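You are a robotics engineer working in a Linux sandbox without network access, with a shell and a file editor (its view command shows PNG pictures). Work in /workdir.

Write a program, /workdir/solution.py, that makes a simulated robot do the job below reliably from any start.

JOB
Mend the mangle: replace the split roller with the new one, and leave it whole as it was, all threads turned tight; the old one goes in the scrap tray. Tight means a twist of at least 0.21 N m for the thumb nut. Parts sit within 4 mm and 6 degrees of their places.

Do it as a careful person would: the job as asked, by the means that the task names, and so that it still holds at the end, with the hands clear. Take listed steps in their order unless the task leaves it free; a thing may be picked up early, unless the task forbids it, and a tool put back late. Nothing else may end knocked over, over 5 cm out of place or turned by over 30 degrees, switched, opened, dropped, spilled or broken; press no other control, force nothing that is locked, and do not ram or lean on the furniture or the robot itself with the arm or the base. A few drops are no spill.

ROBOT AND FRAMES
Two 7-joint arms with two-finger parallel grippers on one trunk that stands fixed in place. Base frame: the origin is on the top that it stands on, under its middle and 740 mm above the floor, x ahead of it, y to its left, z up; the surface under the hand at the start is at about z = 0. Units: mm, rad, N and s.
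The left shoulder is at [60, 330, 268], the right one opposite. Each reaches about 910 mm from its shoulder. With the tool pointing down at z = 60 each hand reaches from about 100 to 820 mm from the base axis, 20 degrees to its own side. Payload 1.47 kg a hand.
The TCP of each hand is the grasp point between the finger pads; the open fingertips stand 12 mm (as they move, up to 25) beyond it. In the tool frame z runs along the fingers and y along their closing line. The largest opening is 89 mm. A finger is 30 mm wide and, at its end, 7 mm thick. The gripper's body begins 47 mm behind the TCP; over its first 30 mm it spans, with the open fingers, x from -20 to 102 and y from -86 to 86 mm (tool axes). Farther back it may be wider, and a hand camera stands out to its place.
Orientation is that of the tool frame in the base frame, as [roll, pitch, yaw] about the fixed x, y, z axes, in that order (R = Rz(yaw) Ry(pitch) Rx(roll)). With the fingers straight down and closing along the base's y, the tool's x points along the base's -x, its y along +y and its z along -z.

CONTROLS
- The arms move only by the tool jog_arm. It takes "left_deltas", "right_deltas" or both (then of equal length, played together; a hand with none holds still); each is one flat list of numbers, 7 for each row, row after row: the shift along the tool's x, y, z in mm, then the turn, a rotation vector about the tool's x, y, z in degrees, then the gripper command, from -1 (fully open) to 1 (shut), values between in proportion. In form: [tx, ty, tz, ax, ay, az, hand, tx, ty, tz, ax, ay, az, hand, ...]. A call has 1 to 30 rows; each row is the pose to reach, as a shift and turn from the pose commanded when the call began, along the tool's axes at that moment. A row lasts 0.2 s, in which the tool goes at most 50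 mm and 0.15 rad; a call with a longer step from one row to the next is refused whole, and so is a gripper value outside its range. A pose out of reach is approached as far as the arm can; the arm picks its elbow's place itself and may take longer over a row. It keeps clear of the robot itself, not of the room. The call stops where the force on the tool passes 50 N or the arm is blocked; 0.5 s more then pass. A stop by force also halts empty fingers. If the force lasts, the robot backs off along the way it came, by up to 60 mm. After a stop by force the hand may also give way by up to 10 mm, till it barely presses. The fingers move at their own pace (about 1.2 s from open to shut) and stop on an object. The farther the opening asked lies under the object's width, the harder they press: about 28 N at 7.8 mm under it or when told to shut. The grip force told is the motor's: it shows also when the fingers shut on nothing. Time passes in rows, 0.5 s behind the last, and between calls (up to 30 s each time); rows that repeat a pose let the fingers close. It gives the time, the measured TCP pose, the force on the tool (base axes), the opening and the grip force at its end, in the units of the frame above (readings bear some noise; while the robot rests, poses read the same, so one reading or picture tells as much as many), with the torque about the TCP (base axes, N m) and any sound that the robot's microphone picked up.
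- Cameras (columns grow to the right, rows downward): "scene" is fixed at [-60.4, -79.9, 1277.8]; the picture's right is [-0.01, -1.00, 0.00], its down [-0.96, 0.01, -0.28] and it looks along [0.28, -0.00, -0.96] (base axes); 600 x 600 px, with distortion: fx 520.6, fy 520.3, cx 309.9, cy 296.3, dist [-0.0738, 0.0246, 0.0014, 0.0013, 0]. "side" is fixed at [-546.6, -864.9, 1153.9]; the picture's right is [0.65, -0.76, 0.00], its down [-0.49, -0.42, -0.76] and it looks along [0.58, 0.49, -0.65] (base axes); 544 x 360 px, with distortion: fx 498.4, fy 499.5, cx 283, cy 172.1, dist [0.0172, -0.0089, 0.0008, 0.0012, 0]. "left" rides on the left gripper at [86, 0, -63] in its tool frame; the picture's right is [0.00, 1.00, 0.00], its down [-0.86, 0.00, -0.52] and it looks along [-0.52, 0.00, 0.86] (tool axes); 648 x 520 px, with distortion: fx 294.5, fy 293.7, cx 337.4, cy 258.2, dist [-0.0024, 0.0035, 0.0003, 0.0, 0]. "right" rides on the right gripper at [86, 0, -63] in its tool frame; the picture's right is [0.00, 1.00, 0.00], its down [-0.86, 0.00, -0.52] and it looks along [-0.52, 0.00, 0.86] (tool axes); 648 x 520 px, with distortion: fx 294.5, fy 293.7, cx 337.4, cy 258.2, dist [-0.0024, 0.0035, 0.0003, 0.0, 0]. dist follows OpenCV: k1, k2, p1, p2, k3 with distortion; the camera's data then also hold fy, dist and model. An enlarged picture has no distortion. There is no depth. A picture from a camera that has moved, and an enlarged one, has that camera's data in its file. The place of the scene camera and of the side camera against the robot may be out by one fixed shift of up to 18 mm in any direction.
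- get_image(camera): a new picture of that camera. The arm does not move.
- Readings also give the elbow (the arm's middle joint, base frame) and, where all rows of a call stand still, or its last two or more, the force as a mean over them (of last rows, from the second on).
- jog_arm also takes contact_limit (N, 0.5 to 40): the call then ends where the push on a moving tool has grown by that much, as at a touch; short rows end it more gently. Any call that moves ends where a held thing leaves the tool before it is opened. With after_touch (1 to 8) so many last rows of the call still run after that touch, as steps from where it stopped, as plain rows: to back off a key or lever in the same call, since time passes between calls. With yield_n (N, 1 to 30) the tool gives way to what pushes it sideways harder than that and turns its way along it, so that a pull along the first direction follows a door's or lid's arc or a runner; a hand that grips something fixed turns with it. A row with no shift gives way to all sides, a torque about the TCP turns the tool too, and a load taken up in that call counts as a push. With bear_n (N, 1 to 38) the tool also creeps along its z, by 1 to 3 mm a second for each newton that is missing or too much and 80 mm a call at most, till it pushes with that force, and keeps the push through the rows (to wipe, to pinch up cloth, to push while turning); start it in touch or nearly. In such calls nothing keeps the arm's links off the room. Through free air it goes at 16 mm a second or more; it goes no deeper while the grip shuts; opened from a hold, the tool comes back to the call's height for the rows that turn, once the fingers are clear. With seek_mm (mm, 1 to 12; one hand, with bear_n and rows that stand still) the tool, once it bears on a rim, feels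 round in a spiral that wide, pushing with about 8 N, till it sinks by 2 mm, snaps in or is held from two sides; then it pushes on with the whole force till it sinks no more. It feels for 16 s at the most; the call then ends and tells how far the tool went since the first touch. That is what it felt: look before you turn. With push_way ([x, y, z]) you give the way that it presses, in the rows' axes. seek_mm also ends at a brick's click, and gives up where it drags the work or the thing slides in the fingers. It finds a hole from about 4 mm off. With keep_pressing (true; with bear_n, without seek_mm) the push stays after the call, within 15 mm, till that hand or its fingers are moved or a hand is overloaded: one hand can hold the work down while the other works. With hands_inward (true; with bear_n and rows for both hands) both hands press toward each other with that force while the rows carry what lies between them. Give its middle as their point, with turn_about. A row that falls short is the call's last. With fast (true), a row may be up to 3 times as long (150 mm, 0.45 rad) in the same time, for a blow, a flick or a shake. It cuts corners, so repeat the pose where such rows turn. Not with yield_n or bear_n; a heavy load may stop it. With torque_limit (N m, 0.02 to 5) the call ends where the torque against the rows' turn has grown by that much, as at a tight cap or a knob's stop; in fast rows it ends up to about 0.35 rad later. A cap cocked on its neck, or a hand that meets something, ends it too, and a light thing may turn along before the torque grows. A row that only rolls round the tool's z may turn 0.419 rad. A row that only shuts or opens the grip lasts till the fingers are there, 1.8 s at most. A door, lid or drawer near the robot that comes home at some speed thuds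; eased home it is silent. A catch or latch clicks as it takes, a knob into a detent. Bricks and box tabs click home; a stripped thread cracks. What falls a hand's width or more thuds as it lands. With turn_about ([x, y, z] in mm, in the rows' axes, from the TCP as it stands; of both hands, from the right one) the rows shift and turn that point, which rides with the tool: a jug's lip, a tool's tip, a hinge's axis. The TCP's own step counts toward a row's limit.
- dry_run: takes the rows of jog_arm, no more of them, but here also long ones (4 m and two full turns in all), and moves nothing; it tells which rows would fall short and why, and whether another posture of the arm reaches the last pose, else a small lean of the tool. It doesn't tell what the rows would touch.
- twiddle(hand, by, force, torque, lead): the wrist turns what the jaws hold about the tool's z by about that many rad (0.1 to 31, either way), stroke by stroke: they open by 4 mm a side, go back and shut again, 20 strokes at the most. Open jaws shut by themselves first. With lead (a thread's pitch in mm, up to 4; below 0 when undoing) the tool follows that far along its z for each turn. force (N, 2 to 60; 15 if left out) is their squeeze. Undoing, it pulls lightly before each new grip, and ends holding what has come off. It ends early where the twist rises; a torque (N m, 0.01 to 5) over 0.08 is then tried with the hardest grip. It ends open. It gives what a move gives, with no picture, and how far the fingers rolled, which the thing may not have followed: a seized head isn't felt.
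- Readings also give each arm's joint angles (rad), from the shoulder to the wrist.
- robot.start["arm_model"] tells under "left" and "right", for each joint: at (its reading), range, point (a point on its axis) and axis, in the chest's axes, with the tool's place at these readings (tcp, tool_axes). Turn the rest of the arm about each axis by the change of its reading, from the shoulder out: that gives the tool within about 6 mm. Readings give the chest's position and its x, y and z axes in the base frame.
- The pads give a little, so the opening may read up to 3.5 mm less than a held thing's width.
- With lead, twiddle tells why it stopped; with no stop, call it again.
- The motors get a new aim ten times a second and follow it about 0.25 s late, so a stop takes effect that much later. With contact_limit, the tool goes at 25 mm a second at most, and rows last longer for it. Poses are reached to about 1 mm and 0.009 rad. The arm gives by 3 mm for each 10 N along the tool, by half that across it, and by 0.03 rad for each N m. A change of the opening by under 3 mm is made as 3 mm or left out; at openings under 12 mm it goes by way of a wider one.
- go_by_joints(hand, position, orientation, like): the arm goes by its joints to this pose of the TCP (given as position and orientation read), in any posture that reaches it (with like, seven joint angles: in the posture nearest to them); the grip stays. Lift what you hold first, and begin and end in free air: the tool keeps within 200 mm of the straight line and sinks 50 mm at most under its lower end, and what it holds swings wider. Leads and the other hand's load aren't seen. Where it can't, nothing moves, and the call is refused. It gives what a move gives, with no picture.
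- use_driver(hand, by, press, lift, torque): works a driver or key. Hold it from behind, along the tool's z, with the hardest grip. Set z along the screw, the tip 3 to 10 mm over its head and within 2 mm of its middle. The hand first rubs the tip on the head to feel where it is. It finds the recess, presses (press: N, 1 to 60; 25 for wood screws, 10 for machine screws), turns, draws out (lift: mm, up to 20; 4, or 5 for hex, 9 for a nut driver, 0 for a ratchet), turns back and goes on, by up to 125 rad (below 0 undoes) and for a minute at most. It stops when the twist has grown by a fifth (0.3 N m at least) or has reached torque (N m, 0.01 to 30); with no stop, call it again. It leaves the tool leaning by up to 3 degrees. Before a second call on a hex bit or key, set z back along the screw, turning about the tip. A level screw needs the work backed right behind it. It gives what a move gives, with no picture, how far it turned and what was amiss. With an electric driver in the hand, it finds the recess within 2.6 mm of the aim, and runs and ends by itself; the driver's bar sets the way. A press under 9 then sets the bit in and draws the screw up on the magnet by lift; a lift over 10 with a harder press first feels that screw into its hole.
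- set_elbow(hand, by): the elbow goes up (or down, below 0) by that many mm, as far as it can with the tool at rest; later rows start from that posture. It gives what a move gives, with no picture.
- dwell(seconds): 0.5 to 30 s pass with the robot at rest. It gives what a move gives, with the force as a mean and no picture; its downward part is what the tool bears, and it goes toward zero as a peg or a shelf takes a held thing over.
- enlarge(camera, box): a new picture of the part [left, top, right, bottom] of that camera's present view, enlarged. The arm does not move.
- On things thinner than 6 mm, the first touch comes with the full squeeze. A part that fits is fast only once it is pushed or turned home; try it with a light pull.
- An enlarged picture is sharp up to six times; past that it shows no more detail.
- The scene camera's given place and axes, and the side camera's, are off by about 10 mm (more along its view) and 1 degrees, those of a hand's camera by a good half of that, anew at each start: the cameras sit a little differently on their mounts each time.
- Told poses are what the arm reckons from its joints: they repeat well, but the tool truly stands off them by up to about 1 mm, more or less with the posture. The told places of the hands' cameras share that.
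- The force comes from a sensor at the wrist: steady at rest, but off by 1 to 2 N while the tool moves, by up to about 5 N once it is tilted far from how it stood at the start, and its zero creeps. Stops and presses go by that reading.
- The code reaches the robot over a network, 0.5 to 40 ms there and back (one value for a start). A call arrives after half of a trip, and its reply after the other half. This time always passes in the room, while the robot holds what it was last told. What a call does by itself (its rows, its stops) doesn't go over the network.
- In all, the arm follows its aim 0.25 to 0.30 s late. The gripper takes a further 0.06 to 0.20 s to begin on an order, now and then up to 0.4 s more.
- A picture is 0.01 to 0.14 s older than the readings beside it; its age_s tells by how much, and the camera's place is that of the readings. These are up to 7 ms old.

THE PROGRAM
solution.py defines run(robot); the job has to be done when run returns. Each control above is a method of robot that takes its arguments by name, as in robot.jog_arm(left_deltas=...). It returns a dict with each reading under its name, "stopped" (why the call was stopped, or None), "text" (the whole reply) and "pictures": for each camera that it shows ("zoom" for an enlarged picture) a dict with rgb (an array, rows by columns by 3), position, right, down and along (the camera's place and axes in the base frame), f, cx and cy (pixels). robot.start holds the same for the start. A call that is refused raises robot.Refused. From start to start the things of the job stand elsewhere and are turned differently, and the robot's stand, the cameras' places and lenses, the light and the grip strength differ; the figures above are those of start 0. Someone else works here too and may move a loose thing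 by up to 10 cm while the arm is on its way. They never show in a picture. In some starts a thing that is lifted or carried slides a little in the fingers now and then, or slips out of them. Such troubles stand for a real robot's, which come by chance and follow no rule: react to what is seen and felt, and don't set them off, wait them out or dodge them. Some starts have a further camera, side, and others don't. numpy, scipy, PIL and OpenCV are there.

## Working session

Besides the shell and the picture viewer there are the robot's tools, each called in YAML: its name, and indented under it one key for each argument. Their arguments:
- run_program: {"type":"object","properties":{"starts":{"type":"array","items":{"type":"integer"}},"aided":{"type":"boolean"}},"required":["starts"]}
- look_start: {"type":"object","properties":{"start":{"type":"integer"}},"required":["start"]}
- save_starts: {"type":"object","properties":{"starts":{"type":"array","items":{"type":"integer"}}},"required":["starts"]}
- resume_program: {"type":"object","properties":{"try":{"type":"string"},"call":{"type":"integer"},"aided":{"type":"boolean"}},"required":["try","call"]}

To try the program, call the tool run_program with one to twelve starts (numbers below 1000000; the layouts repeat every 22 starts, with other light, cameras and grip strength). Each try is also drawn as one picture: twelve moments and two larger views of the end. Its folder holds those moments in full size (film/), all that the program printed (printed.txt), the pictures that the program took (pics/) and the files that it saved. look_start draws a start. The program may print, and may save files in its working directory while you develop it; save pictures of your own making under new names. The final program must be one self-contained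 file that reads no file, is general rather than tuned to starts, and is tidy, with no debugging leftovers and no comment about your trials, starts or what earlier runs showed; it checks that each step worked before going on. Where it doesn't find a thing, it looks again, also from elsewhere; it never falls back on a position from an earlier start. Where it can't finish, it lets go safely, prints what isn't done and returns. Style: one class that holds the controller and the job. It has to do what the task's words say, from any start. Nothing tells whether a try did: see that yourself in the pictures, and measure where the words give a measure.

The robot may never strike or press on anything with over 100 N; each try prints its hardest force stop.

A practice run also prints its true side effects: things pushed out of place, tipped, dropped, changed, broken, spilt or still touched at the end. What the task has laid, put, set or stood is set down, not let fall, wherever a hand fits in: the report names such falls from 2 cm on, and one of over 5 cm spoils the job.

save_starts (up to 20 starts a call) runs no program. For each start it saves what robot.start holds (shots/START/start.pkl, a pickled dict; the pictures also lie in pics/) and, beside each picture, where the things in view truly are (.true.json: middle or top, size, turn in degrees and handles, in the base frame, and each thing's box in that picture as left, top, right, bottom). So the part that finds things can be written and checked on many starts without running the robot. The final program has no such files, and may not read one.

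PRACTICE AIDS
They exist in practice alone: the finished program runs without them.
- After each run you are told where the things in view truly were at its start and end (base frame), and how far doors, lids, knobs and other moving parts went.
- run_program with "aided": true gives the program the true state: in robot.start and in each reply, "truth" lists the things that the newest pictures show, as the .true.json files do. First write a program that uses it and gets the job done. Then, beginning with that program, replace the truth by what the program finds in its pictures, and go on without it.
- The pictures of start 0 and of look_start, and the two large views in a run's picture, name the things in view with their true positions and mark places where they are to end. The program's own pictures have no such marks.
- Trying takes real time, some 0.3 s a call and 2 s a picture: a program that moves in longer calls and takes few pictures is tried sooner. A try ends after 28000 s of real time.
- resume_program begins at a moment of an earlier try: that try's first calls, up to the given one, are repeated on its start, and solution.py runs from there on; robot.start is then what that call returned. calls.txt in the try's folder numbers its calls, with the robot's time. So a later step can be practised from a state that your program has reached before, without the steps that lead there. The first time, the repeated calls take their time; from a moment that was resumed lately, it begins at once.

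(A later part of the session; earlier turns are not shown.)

View /workdir/pics/sheet0.png

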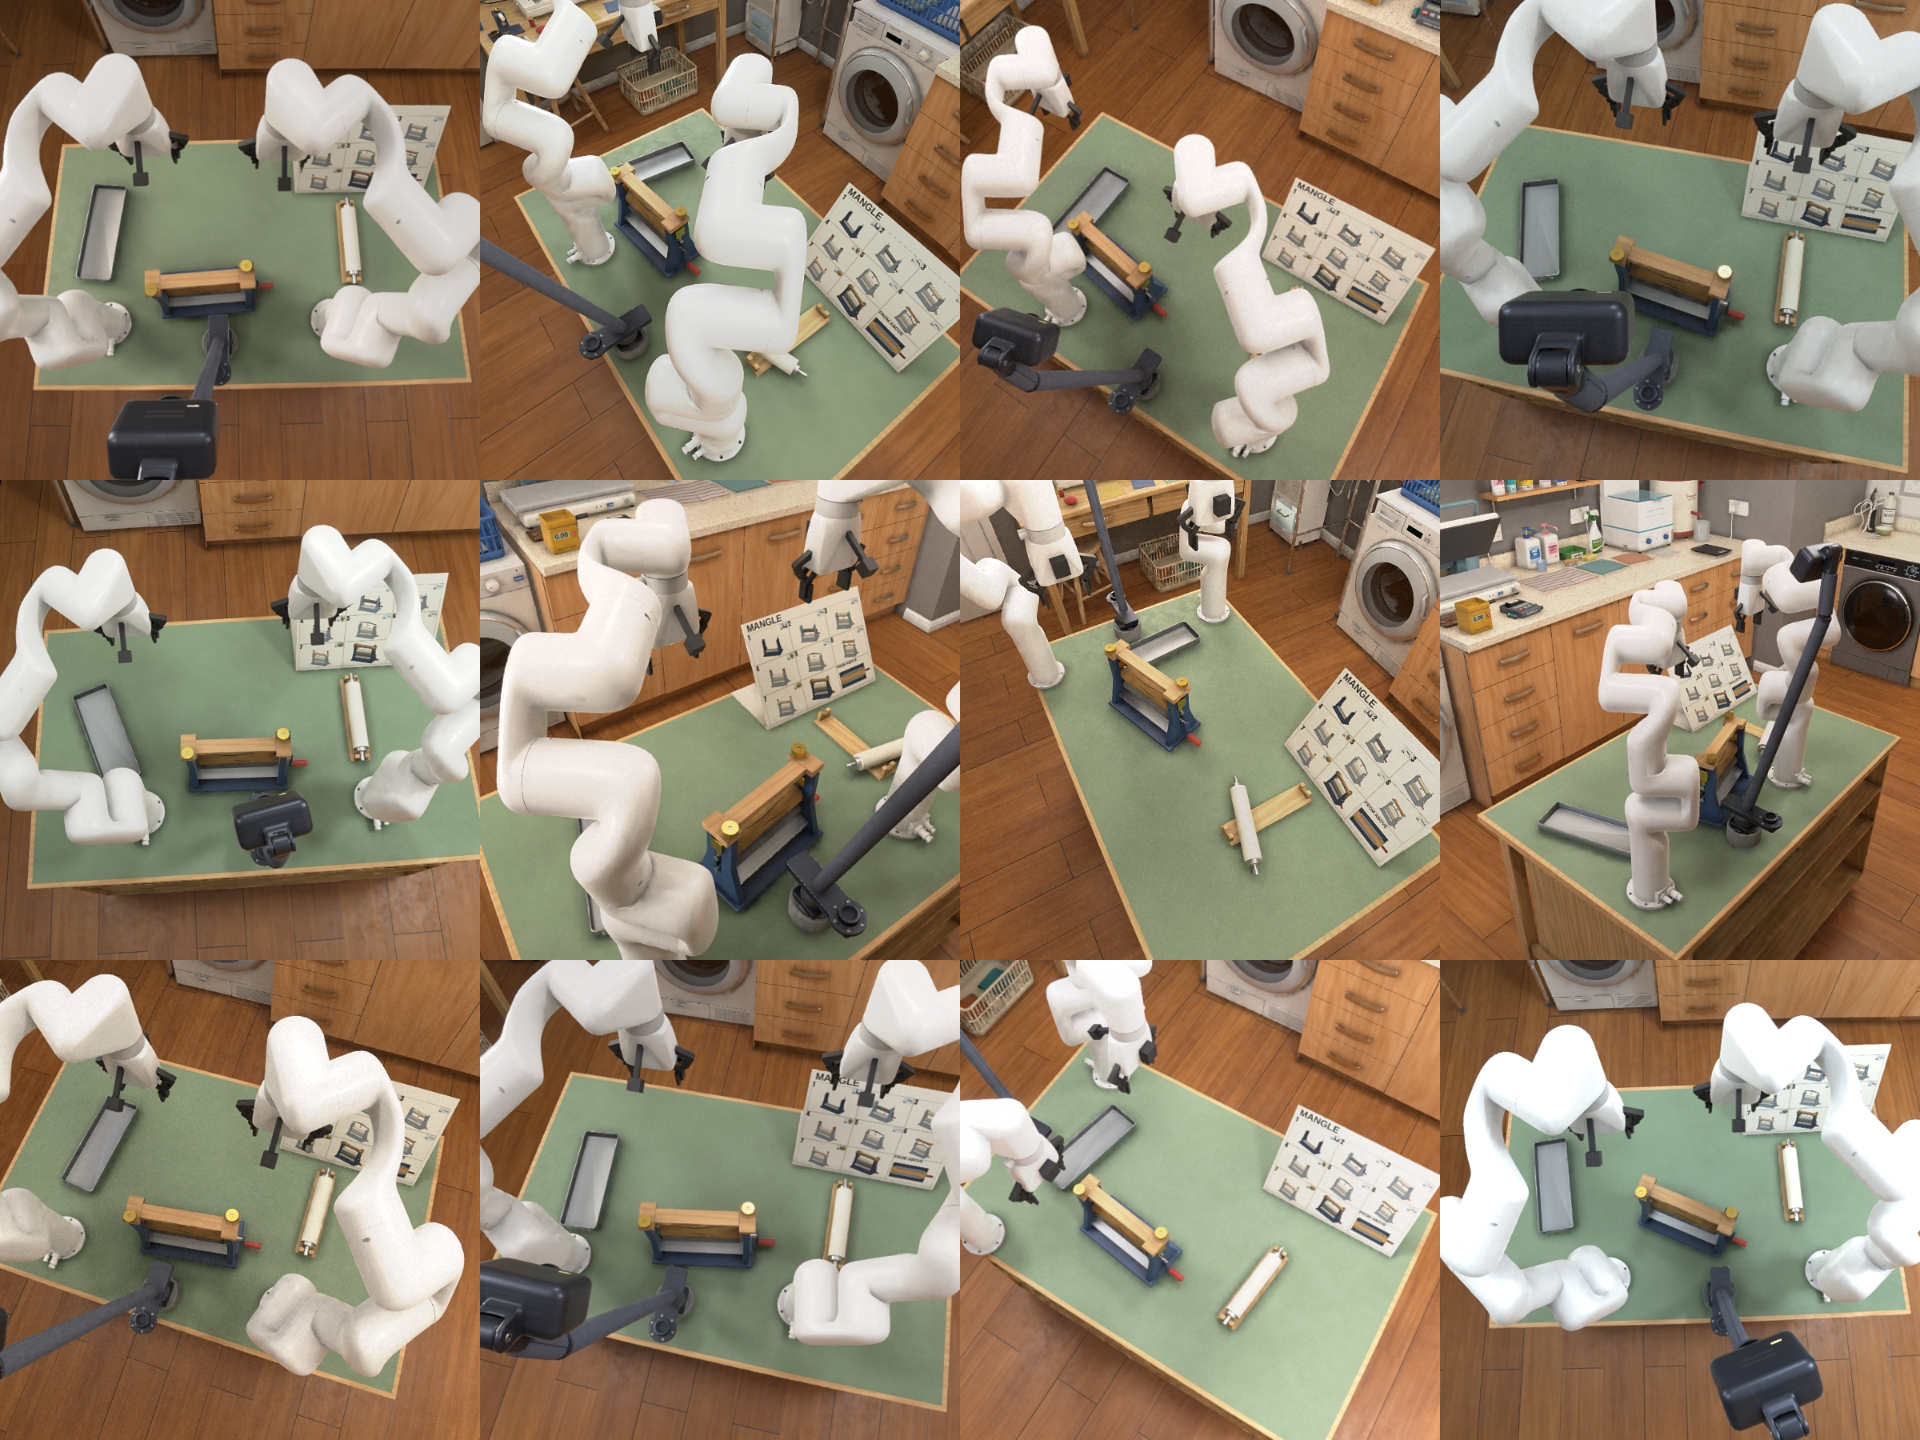

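View /workdir/pics/sheet1.png

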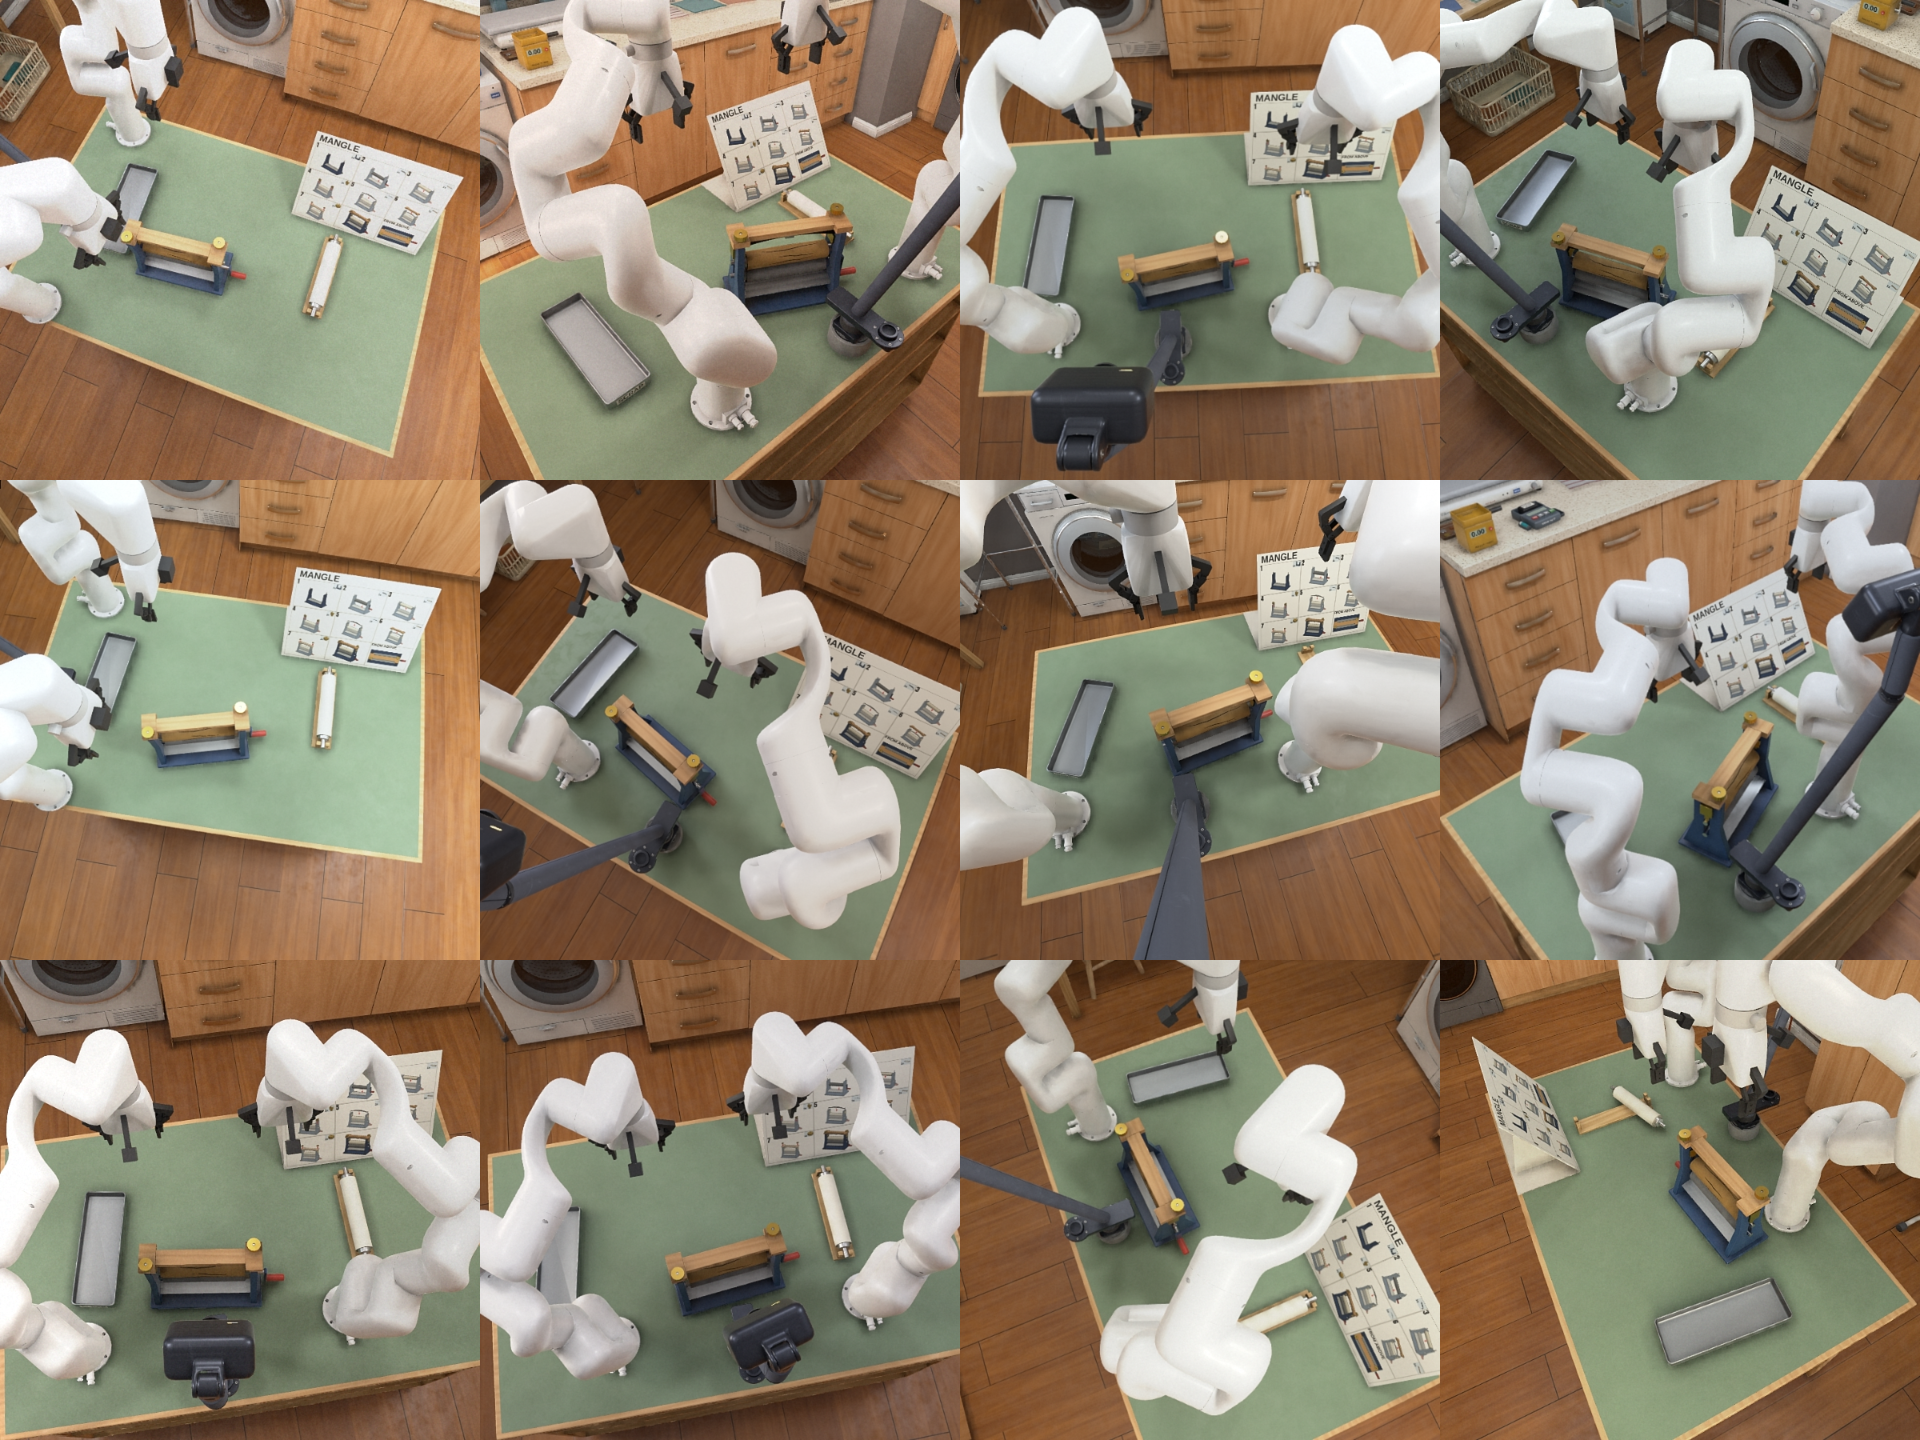

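```bash
mkdir -p /workdir/dev; cd /workdir; cat > dev/base.py <<'E'
import math, numpy as np, cv2
from scipy.spatial.transform import Rotation as Rot

def down(yaw):
    """Tool pointing down, its x axis at this heading (deg)."""
    a=math.radians(yaw); x=np.array([math.cos(a),math.sin(a),0]); z=np.array([0,0,-1.0])
    return np.column_stack([x,np.cross(z,x),z])

class B:
    def __init__(s,robot):
        s.r=robot; s.last=robot.start
        s.cmd={h:s.meas(h) for h in('left','right')}
        s.g={h:1-2*min(robot.start[h+'_width'],89)/89 for h in('left','right')}
        s.g={h:(-1 if v<-0.97 else v) for h,v in s.g.items()}
    def meas(s,h):
        return np.array(s.last[h+'_position'],float),Rot.from_euler('xyz',s.last[h+'_orientation']).as_matrix()
    def rows(s,h,p,R,g,step=40,ang=0.13,hold=0):
        p0,R0=s.cmd[h]
        d=R0.T@(np.array(p,float)-p0); rv=Rot.from_matrix(R0.T@R).as_rotvec()
        n=max(1,math.ceil(np.linalg.norm(d)/step),math.ceil(np.linalg.norm(rv)/ang))
        rows=[[*(d*i/n),*np.degrees(rv*i/n),g] for i in range(1,n+1)]
        return rows+[rows[-1]]*hold
    def move(s,h,p=None,R=None,g=None,step=40,hold=0,**kw):
        p=s.cmd[h][0] if p is None else np.array(p,float); R=s.cmd[h][1] if R is None else R
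        if g is not None: s.g[h]=g
        rows=s.rows(h,p,R,s.g[h],step,hold=hold)
        if len(rows)>30:
            p0,R0=s.cmd[h]; rv=Rot.from_matrix(R0.T@R).as_rotvec()
            s.move(h,(p0+p)/2,R0@Rot.from_rotvec(rv/2).as_matrix(),step=step,**kw)
            return s.move(h,p,R,step=step,hold=hold,**kw)
        s.last=s.r.jog_arm(**{h+'_deltas':[float(v) for r in rows for v in r]},**kw)
        pm,Rm=s.meas(h)
        if s.last['stopped'] or np.linalg.norm(pm-p)>3 or kw: 
            print('move',h,np.round(p,1),'->',s.last['text'].replace('\n',' | ')[:900])
            s.cmd[h]=(pm,Rm)
        else: s.cmd[h]=(p,R)
        return s.last
    def look(s,h,cam_pos,target,yaw):
        """camera of hand h at cam_pos looking at target; yaw: heading of picture's up."""
        al=np.array(target,float)-cam_pos; al/=np.linalg.norm(al)
        up=np.array([math.cos(math.radians(yaw)),math.sin(math.radians(yaw)),0]) if yaw is not None else np.array([0,0,1.])
        dn=-(up-al*(up@al)); dn/=np.linalg.norm(dn); rt=np.cross(dn,al)
        C=np.column_stack([rt,dn,al]); Ct=np.array([[0,1,0],[-0.856,0,-0.517],[-0.517,0,0.856]]).T
        R=Rot.from_matrix(C@Ct.T).as_matrix()
        return s.move(h,np.array(cam_pos)-R@np.array([86,0,-63.]),R)
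E
cat dev/base.py > solution.py; cat >> solution.py <<'E'
def run(robot):
    b=B(robot)
    print([m for m in dir(robot) if not m.startswith('_')])
    print(robot.start.get('truth'))
    z=robot.enlarge(camera='scene',box=[360,150,560,350]); print(z['text'], {k:v for k,v in z['pictures']['zoom'].items() if k!='rgb'}, z['pictures']['zoom']['rgb'].shape)
    r=b.move('right',[359,-220,450]); print(r['text'], r.get('pictures',{}).keys(), r.keys())
    r=b.move('left',[360,150,420],down(180))
    r=b.move('right',[430,-160,330],down(195))
    robot.get_image(camera='right')
    r=b.move('right',[480,-130,330],down(195))
    robot.get_image(camera='right')
    r=b.move('right',[590,-90,330],down(195))
    robot.get_image(camera='right')
    r=b.move('right',[480,-114,400],down(195))
    r=b.move('right',[700,-200,300],down(150))
    robot.get_image(camera='right')
    r=b.move('left',[380,200,250],down(100))
    robot.get_image(camera='left')
    r=b.move('left',[450,30,200],down(105))
    robot.get_image(camera='left')
    robot.enlarge(camera='left',box=[120,100,360,340])
    robot.enlarge(camera='left',box=[320,100,560,340])
E
```

```text
(no output)
```

run_program:
  starts: [16]
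  aided: true

```text
start 16: the program ran to its end; ended at 15 s after 18 calls; force stops 0; side effects: none; picture: runs/003_start16/film.png
truly, at the start (base frame, mm): mangle frame middle [482.0, -114.0, 117.0], turned 15.0 degrees; crank roller middle [512.0, -106.0, 64.0], turned 15.0 degrees; new roller middle [850.0, 50.0, 34.0], turned 90.0 degrees; bearing block middle [366.0, -144.0, 160.0], turned -165.0 degrees; bearing block middle [599.0, -84.0, 160.0], turned 15.0 degrees; leaf spring middle [482.0, -114.0, 190.0], turned 15.0 degrees; top bar middle [482.0, -114.0, 210.0], turned 15.0 degrees; thumb nut middle [371.0, -164.0, 227.0], turned 15.0 degrees; thumb nut middle [593.0, -64.0, 227.0], turned 15.0 degrees; split roller middle [482.0, -114.0, 129.0], turned 15.0 degrees; scrap top [143.0, 45.0, 4.0], turned -5.0 degrees
truly, at the end (base frame, mm): mangle frame middle [482.0, -114.0, 117.0], turned 15.0 degrees; crank roller middle [512.0, -106.0, 64.0], turned 15.0 degrees; new roller middle [850.0, 50.0, 34.0], turned 90.0 degrees; bearing block middle [366.0, -144.0, 160.0], turned -165.0 degrees; bearing block middle [599.0, -84.0, 160.0], turned 15.0 degrees; leaf spring middle [482.0, -114.0, 190.0], turned 15.0 degrees; top bar middle [482.0, -114.0, 210.0], turned 15.0 degrees; thumb nut middle [371.0, -164.0, 227.0], turned 15.0 degrees; thumb nut middle [593.0, -64.0, 227.0], turned 15.0 degrees; split roller middle [482.0, -114.0, 129.0], turned 15.0 degrees; scrap top [143.0, 45.0, 4.0], turned -5.0 degrees; scrap tray middle [143.0, 45.0, 15.0], turned -5.0 degrees; roller rest middle [850.0, 50.0, 19.0], turned 0.0 degrees; folded beige shorts middle [361.0, -164.0, -163.0], turned -179.0 degrees; folded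 grey shorts middle [349.0, -161.0, -179.0], turned 179.0 degrees; shorts board middle [360.0, -170.0, -190.0], turned 180.0 degrees
 160.0], 'size': [29.0, 30.0, 52.0], 'yaw': -165.0, 'tilt': 0, 'foot_top_z': [134.0, 186.0]}, {'name': 'bearing block', 'centre': [599.0, -84.0, 160.0], 'size': [29.0, 30.0, 52.0], 'yaw': 15.0, 'tilt': 0, 'foot_top_z': [134.0, 186.0]}, {'name': 'leaf spring', 'centre': [482.0, -114.0, 190.0], 'size': [256.0, 15.0, 22.0], 'yaw': 15.0, 'tilt': 0, 'foot_top_z': [178.0, 201.0]}, {'name': 'top bar', 'centre': [482.0, -114.0, 210.0], 'size': [278.0, 66.0, 16.0], 'yaw': 15.0, 'tilt': 0, 'foot_top_z': [202.0, 218.0]}, {'name': 'thumb nut', 'centre': [371.0, -164.0, 227.0], 'size': [30.0, 30.0, 17.0], 'yaw': 15.0, 'tilt': 0, 'foot_top_z': [218.0, 235.0]}, {'name': 'thumb nut', 'centre': [593.0, -64.0, 227.0], 'size': [30.0, 30.0, 17.0], 'yaw': 15.0, 'tilt': 0, 'foot_top_z': [218.0, 235.0]}, {'name': 'split roller', 'centre': [482.0, -114.0, 129.0], 'size': [272.0, 44.0, 44.0], 'yaw': 15.0, 'tilt': 0, 'foot_top_z': [107.0, 150.0]}, {'name': 'scrap', 'top': [143.0, 45.0, 4.0], 'size': [104.0, 304.0], 'yaw': -5.0}]
2.92 times; it has an f, cx and cy of its own {'position': array([ 631.6, -402.9, 1216.5]), 'right': array([0.988 , 0.1545, 0.    ]), 'down': array([ 0.1474, -0.9429, -0.2988]), 'along': array([-0.0462,  0.2952, -0.9543]), 'f': 1465.9, 'cx': -146.4, 'cy': 439.4, 'age_s': 0.073} (600, 600, 3)
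t: 1.0
left_position: [385.5, 69.3, 482.0]
left_orientation: [3.142, 0.002, 3.141]
left_force: [0.1, -0.1, 0.1]
left_ft_torque: [0.01, 0.01, 0.0]
left_width: 88.9
left_finger_force: 0.0
left_joint angles: [0.625, -0.073, 0.045, 1.379, 0.003, 1.836, -2.47]
left_elbow: [82.9, 309.8, 564.1]
right_position: [359.7, -220.7, 449.9]
right_orientation: [3.14, -0.005, 3.14]
right_force: [0.1, 0.1, -0.2]
right_ft_torque: [-0.01, 0.02, 0.0]
right_width: 88.9
right_finger_force: 0.1
right_joint angles: [1.199, -0.555, -0.525, 1.806, -0.271, 1.82, -2.466]
right_elbow: [42.9, -447.1, 541.0]
right joints allow a turn about the tool's z of: [6.283, -1.571]
chest position: [-0.1, 0.0, 268.0]
chest axes: [[1.0, 0.0, 0.0], [0.0, 1.0, 0.0], [0.0, 0.0, 1.0]] dict_keys([]) dict_keys(['stopped', 'text', 't', 'left_position', 'left_orientation', 'left_force', 'left_ft_torque', 'left_width', 'left_finger_force', 'left_joint angles', 'left_elbow', 'right_position', 'right_orientation', 'right_force', 'right_ft_torque', 'right_width', 'right_finger_force', 'right_joint angles', 'right_elbow', "right joints allow a turn about the tool's z of", 'chest position', 'chest axes', 'truth', 'pictures'])
```

```bash
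cd /workdir; ls -R runs/003_start16; cat runs/003_start16/calls.txt | cut -c1-200; head -c 600 runs/003_start16/printed.txt
```

```text
runs/003_start16:
calls.txt
film
film.png
pics
printed.txt
solution.py

runs/003_start16/film:
00_0s.png
01_0s.png
02_6s.png
03_6s.png
04_6s.png
05_6s.png
06_14s.png
07_14s.png
08_14s.png
09_14s.png
10_15s.png
11_15s.png

runs/003_start16/pics:
000_left.json
000_left.png
000_right.json
000_right.png
000_scene.json
000_scene.png
000_side.json
000_side.png
001_zoom.json
001_zoom.png
005_right.json
005_right.png
007_right.json
007_right.png
010_right.json
010_right.png
013_right.json
013_right.png
016_left.json
016_left.png
018_left.json
018_left.png
019_zoom.json
019_zoom.png
020_zoom.json
020_zoom.png
1 0.1 s enlarge
2 1.0 s jog_arm
3 2.2 s jog_arm
4 3.6 s jog_arm
5 3.6 s get_image
6 4.6 s jog_arm
7 4.6 s get_image
8 5.9 s jog_arm
9 5.9 s get_image
10 7.3 s jog_arm
11 10.0 s jog_arm
12 10.1 s get_image
13 13.7 s jog_arm
14 13.8 s get_image
15 15.3 s jog_arm
16 15.4 s get_image
17 15.4 s enlarge
18 15.5 s enlarge
['Refused', 'start']
[{'name': 'mangle frame', 'centre': [482.0, -114.0, 117.0], 'size': [280.0, 140.0, 234.0], 'yaw': 15.0, 'tilt': 0, 'foot_top_z': [0.0, 234.0]}, {'name': 'crank roller', 'centre': [512.0, -106.0, 64.0], 'size': [334.0, 44.0, 85.0], 'yaw': 15.0, 'tilt': 0, 'foot_top_z': [22.0, 107.0]}, {'name': 'new roller', 'centre': [850.0, 50.0, 34.0], 'size': [272.0, 44.0, 44.0], 'yaw': 90.0, 'tilt': 0, 'foot_top_z': [12.0, 56.0]}, {'name': 'bearing block', 'centre': [366.0, -144.0, 160.0], 'size': [29.0, 30.0, 52.0], 'yaw': -165.0, 'tilt': 0, 'foot_top_z': [134.0, 186.0]}, {'name': 'bea
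```

View /workdir/runs/003_start16/film.png

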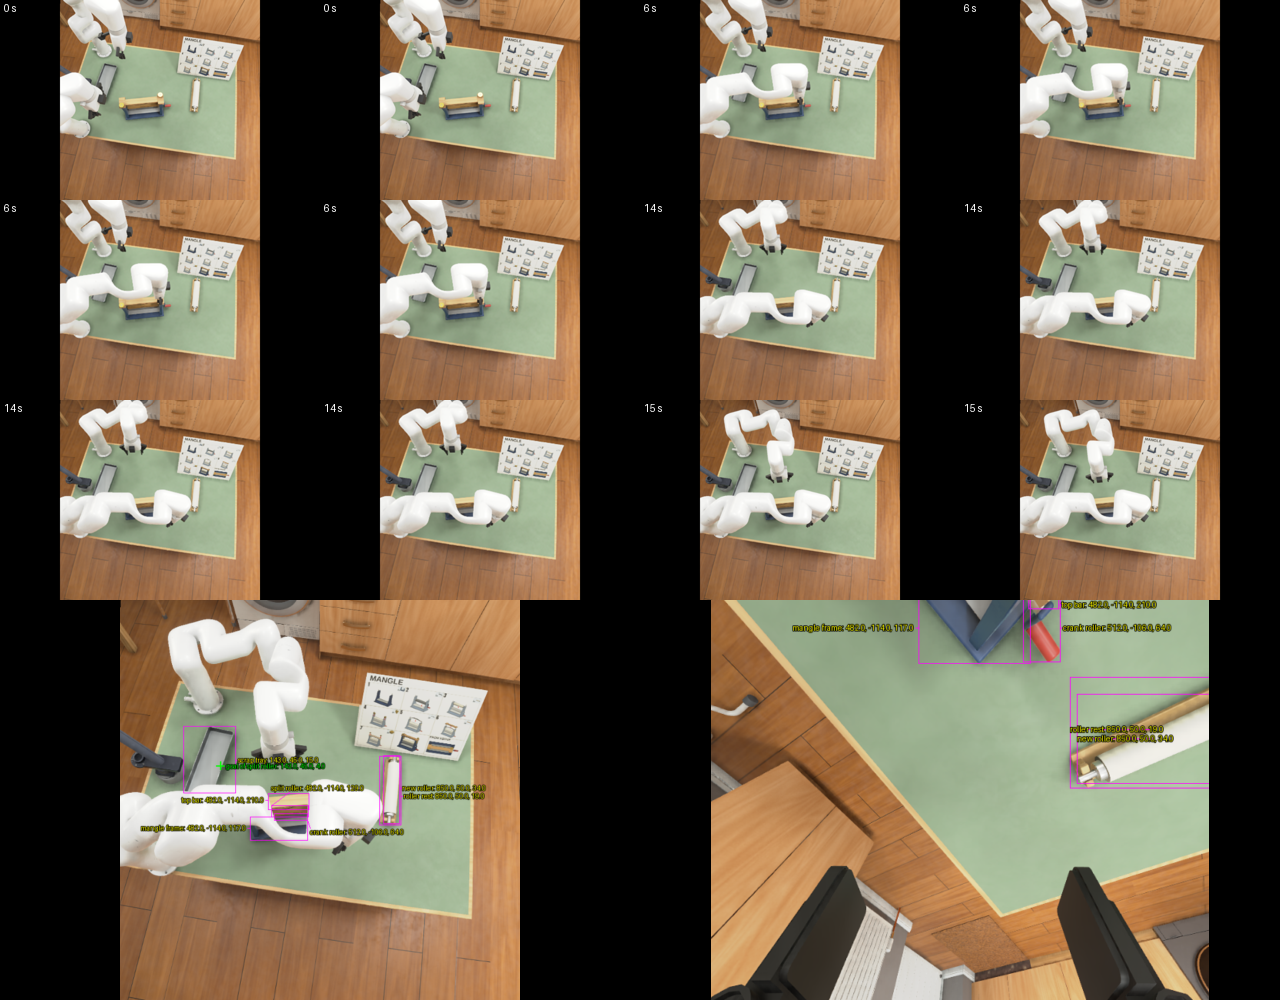

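```bash
cd /workdir; cat > dev/mont.py <<'E'
import sys, cv2, numpy as np
out=sys.argv[1]; cols=int(sys.argv[2]); h=int(sys.argv[3]); fs=sys.argv[4:]
ims=[]
for f in fs:
    im=cv2.imread(f); s=h/im.shape[0]; im=cv2.resize(im,None,fx=s,fy=s,interpolation=cv2.INTER_AREA if s<1 else cv2.INTER_CUBIC)
    cv2.putText(im,'/'.join(f.split('/')[-3:]).replace('pics/','')[-30:],(3,14),0,0.45,(0,255,255),1); ims.append(im)
w=max(i.shape[1] for i in ims); ims=[np.pad(i,((0,h-i.shape[0]),(0,w-i.shape[1]),(0,0))) for i in ims]
while len(ims)%cols: ims.append(np.zeros_like(ims[0]))
cv2.imwrite(out,np.vstack([np.hstack(ims[i:i+cols]) for i in range(0,len(ims),cols)]))
E
P=runs/003_start16/pics; python3 dev/mont.py pics/m.png 3 560 $P/001_zoom.png $P/005_right.png $P/007_right.png $P/010_right.png $P/018_left.png $P/019_zoom.png
```

```text
(no output)
```

View /workdir/pics/m.png

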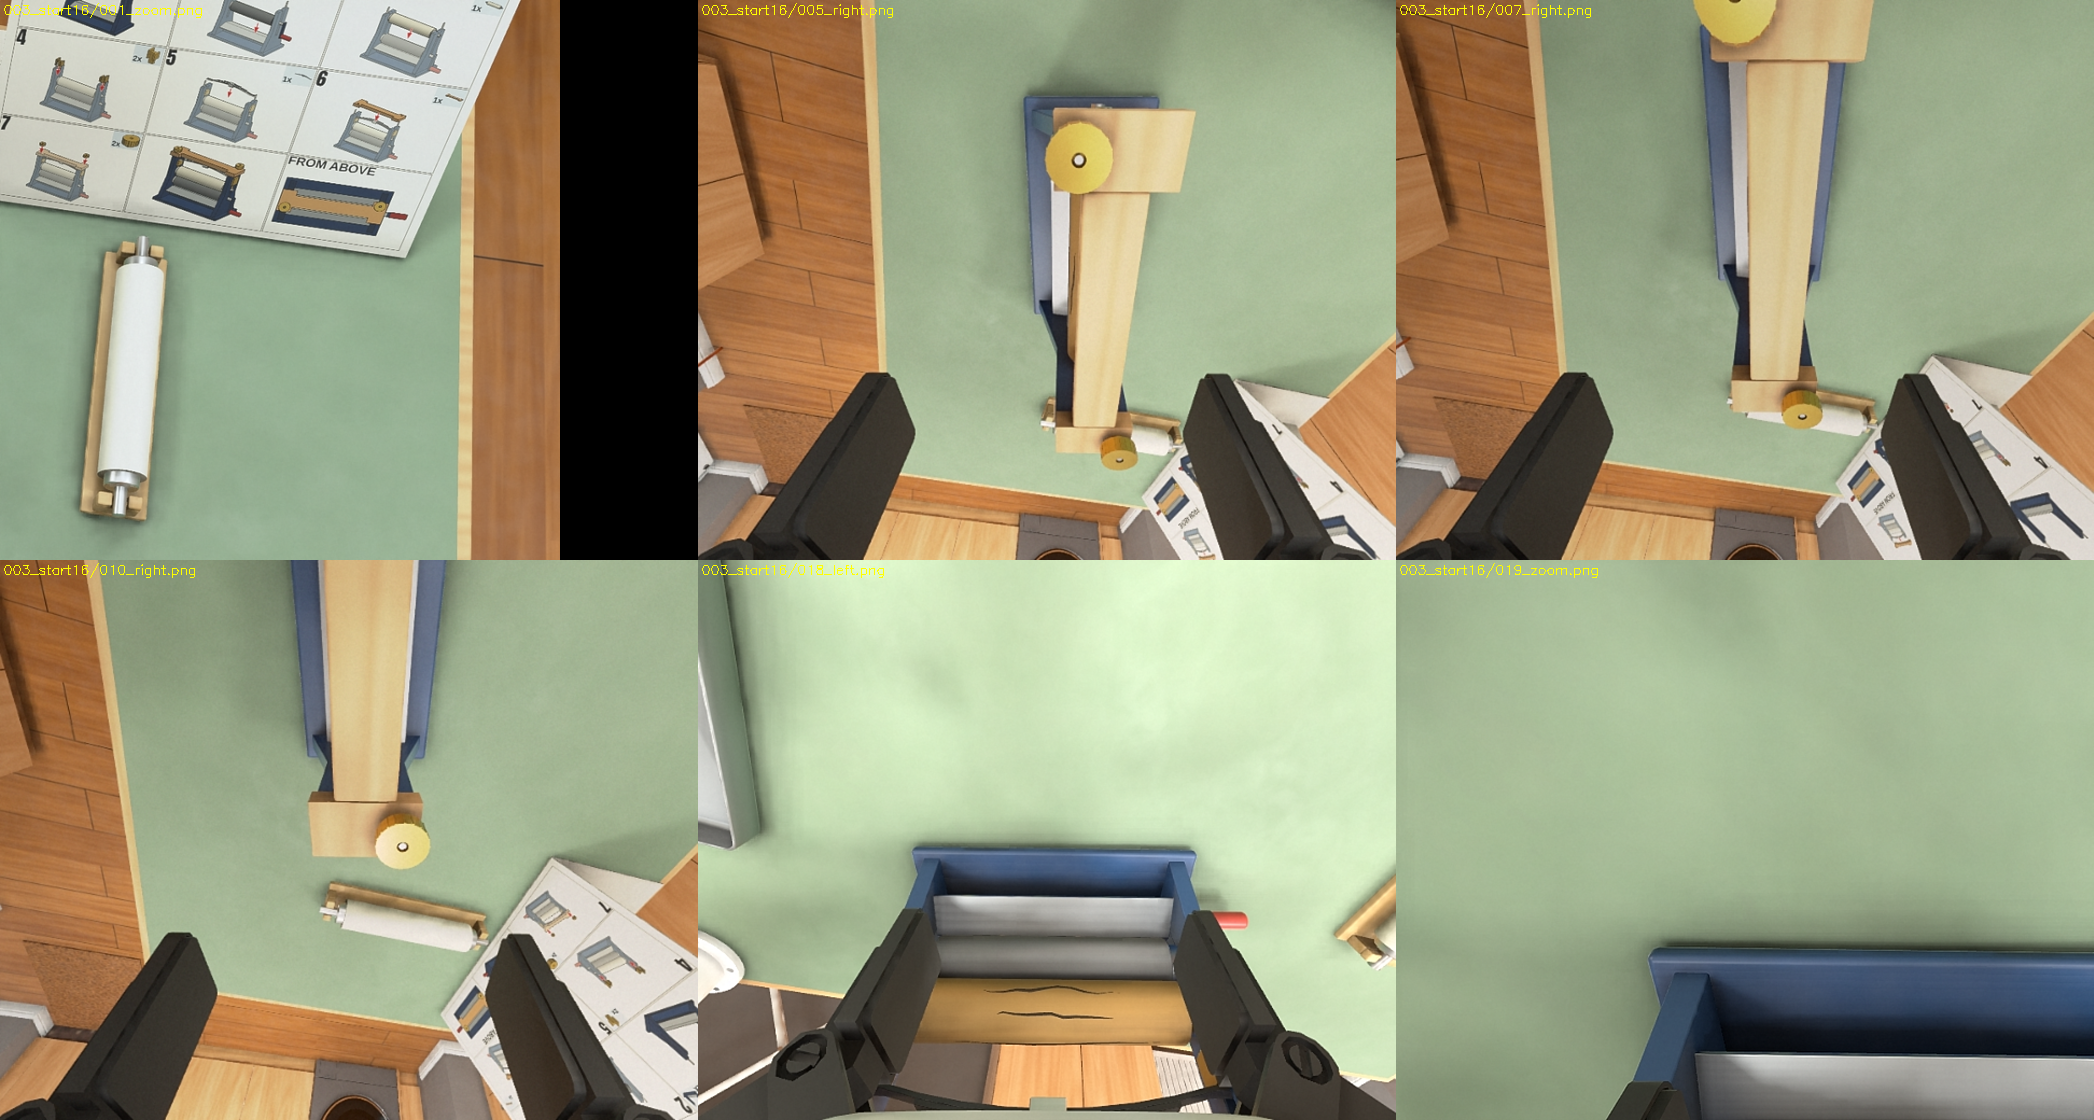

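```bash
cd /workdir; cat dev/base.py > solution.py; cat >> solution.py <<'E'
def run(robot):
    b=B(robot)
    for box in ([365,110,435,180],[420,115,490,185],[480,120,550,190],[355,160,425,230],[410,160,480,230],[455,165,525,235]):
        robot.enlarge(camera='scene',box=box)
    c=np.array([482,-114,0.]); a=math.radians(15); u=np.array([math.cos(a),math.sin(a),0]); v=np.array([-u[1],u[0],0]); z=np.array([0,0,1.])
    b.move('right',[350,-400,450])
    b.move('left',[380,250,400],down(105))
    b.look('left',c+v*230+z*260,c+z*150,None)
    robot.get_image(camera='left')
    b.look('left',c+v*220+z*185,c+z*160,None)
    robot.get_image(camera='left')
    robot.enlarge(camera='left',box=[110,160,270,320])
    robot.enlarge(camera='left',box=[250,160,410,320])
    robot.enlarge(camera='left',box=[410,160,570,320])
    b.look('left',c+v*230+z*360,c+z*150,None)
    b.move('left',[350,300,450],down(180))
    b.move('right',[250,-200,400],down(195))
    b.look('right',c-u*280+z*260,c-u*120+z*150,None)
    robot.get_image(camera='right')
    robot.enlarge(camera='right',box=[250,150,430,330])
E
```

```text
(no output)
```

run_program:
  starts: [16]
  aided: true

```text
start 16: the program ran to its end; ended at 28 s after 21 calls; force stops 0; side effects: none; picture: runs/004_start16/film.png
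truly, at the start (base frame, mm): mangle frame middle [482.0, -114.0, 117.0], turned 15.0 degrees; crank roller middle [512.0, -106.0, 64.0], turned 15.0 degrees; new roller middle [850.0, 50.0, 34.0], turned 90.0 degrees; bearing block middle [366.0, -144.0, 160.0], turned -165.0 degrees; bearing block middle [599.0, -84.0, 160.0], turned 15.0 degrees; leaf spring middle [482.0, -114.0, 190.0], turned 15.0 degrees; top bar middle [482.0, -114.0, 210.0], turned 15.0 degrees; thumb nut middle [371.0, -164.0, 227.0], turned 15.0 degrees; thumb nut middle [593.0, -64.0, 227.0], turned 15.0 degrees; split roller middle [482.0, -114.0, 129.0], turned 15.0 degrees; scrap top [143.0, 45.0, 4.0], turned -5.0 degrees
truly, at the end (base frame, mm): mangle frame middle [482.0, -114.0, 117.0], turned 15.0 degrees; crank roller middle [512.0, -106.0, 64.0], turned 15.0 degrees; new roller middle [850.0, 50.0, 34.0], turned 90.0 degrees; bearing block middle [366.0, -144.0, 160.0], turned -165.0 degrees; bearing block middle [599.0, -84.0, 160.0], turned 15.0 degrees; leaf spring middle [482.0, -114.0, 190.0], turned 15.0 degrees; top bar middle [482.0, -114.0, 210.0], turned 15.0 degrees; thumb nut middle [371.0, -164.0, 227.0], turned 15.0 degrees; thumb nut middle [593.0, -64.0, 227.0], turned 15.0 degrees; split roller middle [482.0, -114.0, 129.0], turned 15.0 degrees; scrap top [143.0, 45.0, 4.0], turned -5.0 degrees; scrap tray middle [143.0, 45.0, 15.0], turned -5.0 degrees; folded beige shorts middle [361.0, -164.0, -163.0], turned -179.0 degrees; folded grey shorts middle [349.0, -161.0, -179.0], turned 179.0 degrees; shorts board middle [360.0, -170.0, -190.0], turned 180.0 degrees
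move left [449.2   8.6 133.1] -> t: 14.4 | left_position: [449.0, 10.5, 140.8] | left_orientation: [-0.016, -1.155, 1.847] | left_force: [-0.3, 0.4, 0.3] | left_ft_torque: [0.09, 0.04, 0.03] | left_width: 88.9 | left_finger_force: 0.0 | left_joint angles: [1.901, -2.018, -1.97, 2.402, 0.756, 0.342, -2.897] | left_elbow: [189.0, 556.1, 123.1] | right_position: [350.5, -399.2, 450.2] | right_orientation: [3.14, -0.001, 3.14] | right_force: [0.0, -0.1, 0.1] | right_ft_torque: [0.01, 0.0, 0.0] | right_width: 88.9 | right_finger_force: 0.0 | right_joint angles: [1.093, -0.819, -0.644, 1.82, -0.496, 1.981, -2.733] | right_elbow: [2.9, -509.1, 499.0] | left joints allow a turn about the tool's z of: [0.175, -6.283] | the left wrist leant on something, up to 13 N | chest position: [-0.1, 0.0, 268.0] | chest axes: [[1.0, 0.0, 0.0001], [0.0, 1.0, 0.0], [-0.0001, 0.0, 1.0]] | stops so far: 1 | stopped in row 3 (left hand): the arm
move right [ 267.4 -171.5  170.4] -> t: 27.6 | left_position: [349.9, 299.9, 450.3] | left_orientation: [3.141, -0.002, -3.14] | left_force: [0.1, 0.4, 0.0] | left_ft_torque: [-0.06, 0.01, 0.0] | left_width: 88.9 | left_finger_force: 0.0 | left_joint angles: [1.241, -0.749, -0.583, 1.848, -0.41, 1.925, -2.499] | left_elbow: [32.9, 498.0, 512.1] | right_position: [264.2, -176.8, 214.7] | right_orientation: [-1.92, -1.142, -1.395] | right_force: [-1.3, -0.4, -1.8] | right_ft_torque: [-0.08, -0.19, 0.13] | right_width: 88.9 | right_finger_force: 0.1 | right_joint angles: [2.976, -1.258, -1.155, 3.023, -1.45, 2.714, -3.054] | right_elbow: [335.9, -328.0, 378.0] | right hand out of reach, approached as far as the arm can: row 21 (row 21: the arm would meet the robot's body; short by 8.0 mm and 0.105 rad) | right joints allow a turn about the tool's z of: [6.283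, 0.0] | chest position: [-0.1, 0.0, 268.0] | chest axes: [[1.0, 0.00
```

```bash
cd /workdir; P=runs/004_start16/pics; ls $P/*.png | xargs -n1 basename | tr '\n' ' '; python3 dev/mont.py pics/m.png 3 560 $P/00[1-6]_zoom.png;  python3 dev/mont.py pics/m2.png 3 560 $(ls $P/*.png | tail -7)
```

```text
000_left.png 000_right.png 000_scene.png 000_side.png 001_zoom.png 002_zoom.png 003_zoom.png 004_zoom.png 005_zoom.png 006_zoom.png 012_left.png 014_left.png 015_zoom.png 016_zoom.png 017_zoom.png 024_right.png 025_zoom.png 
```

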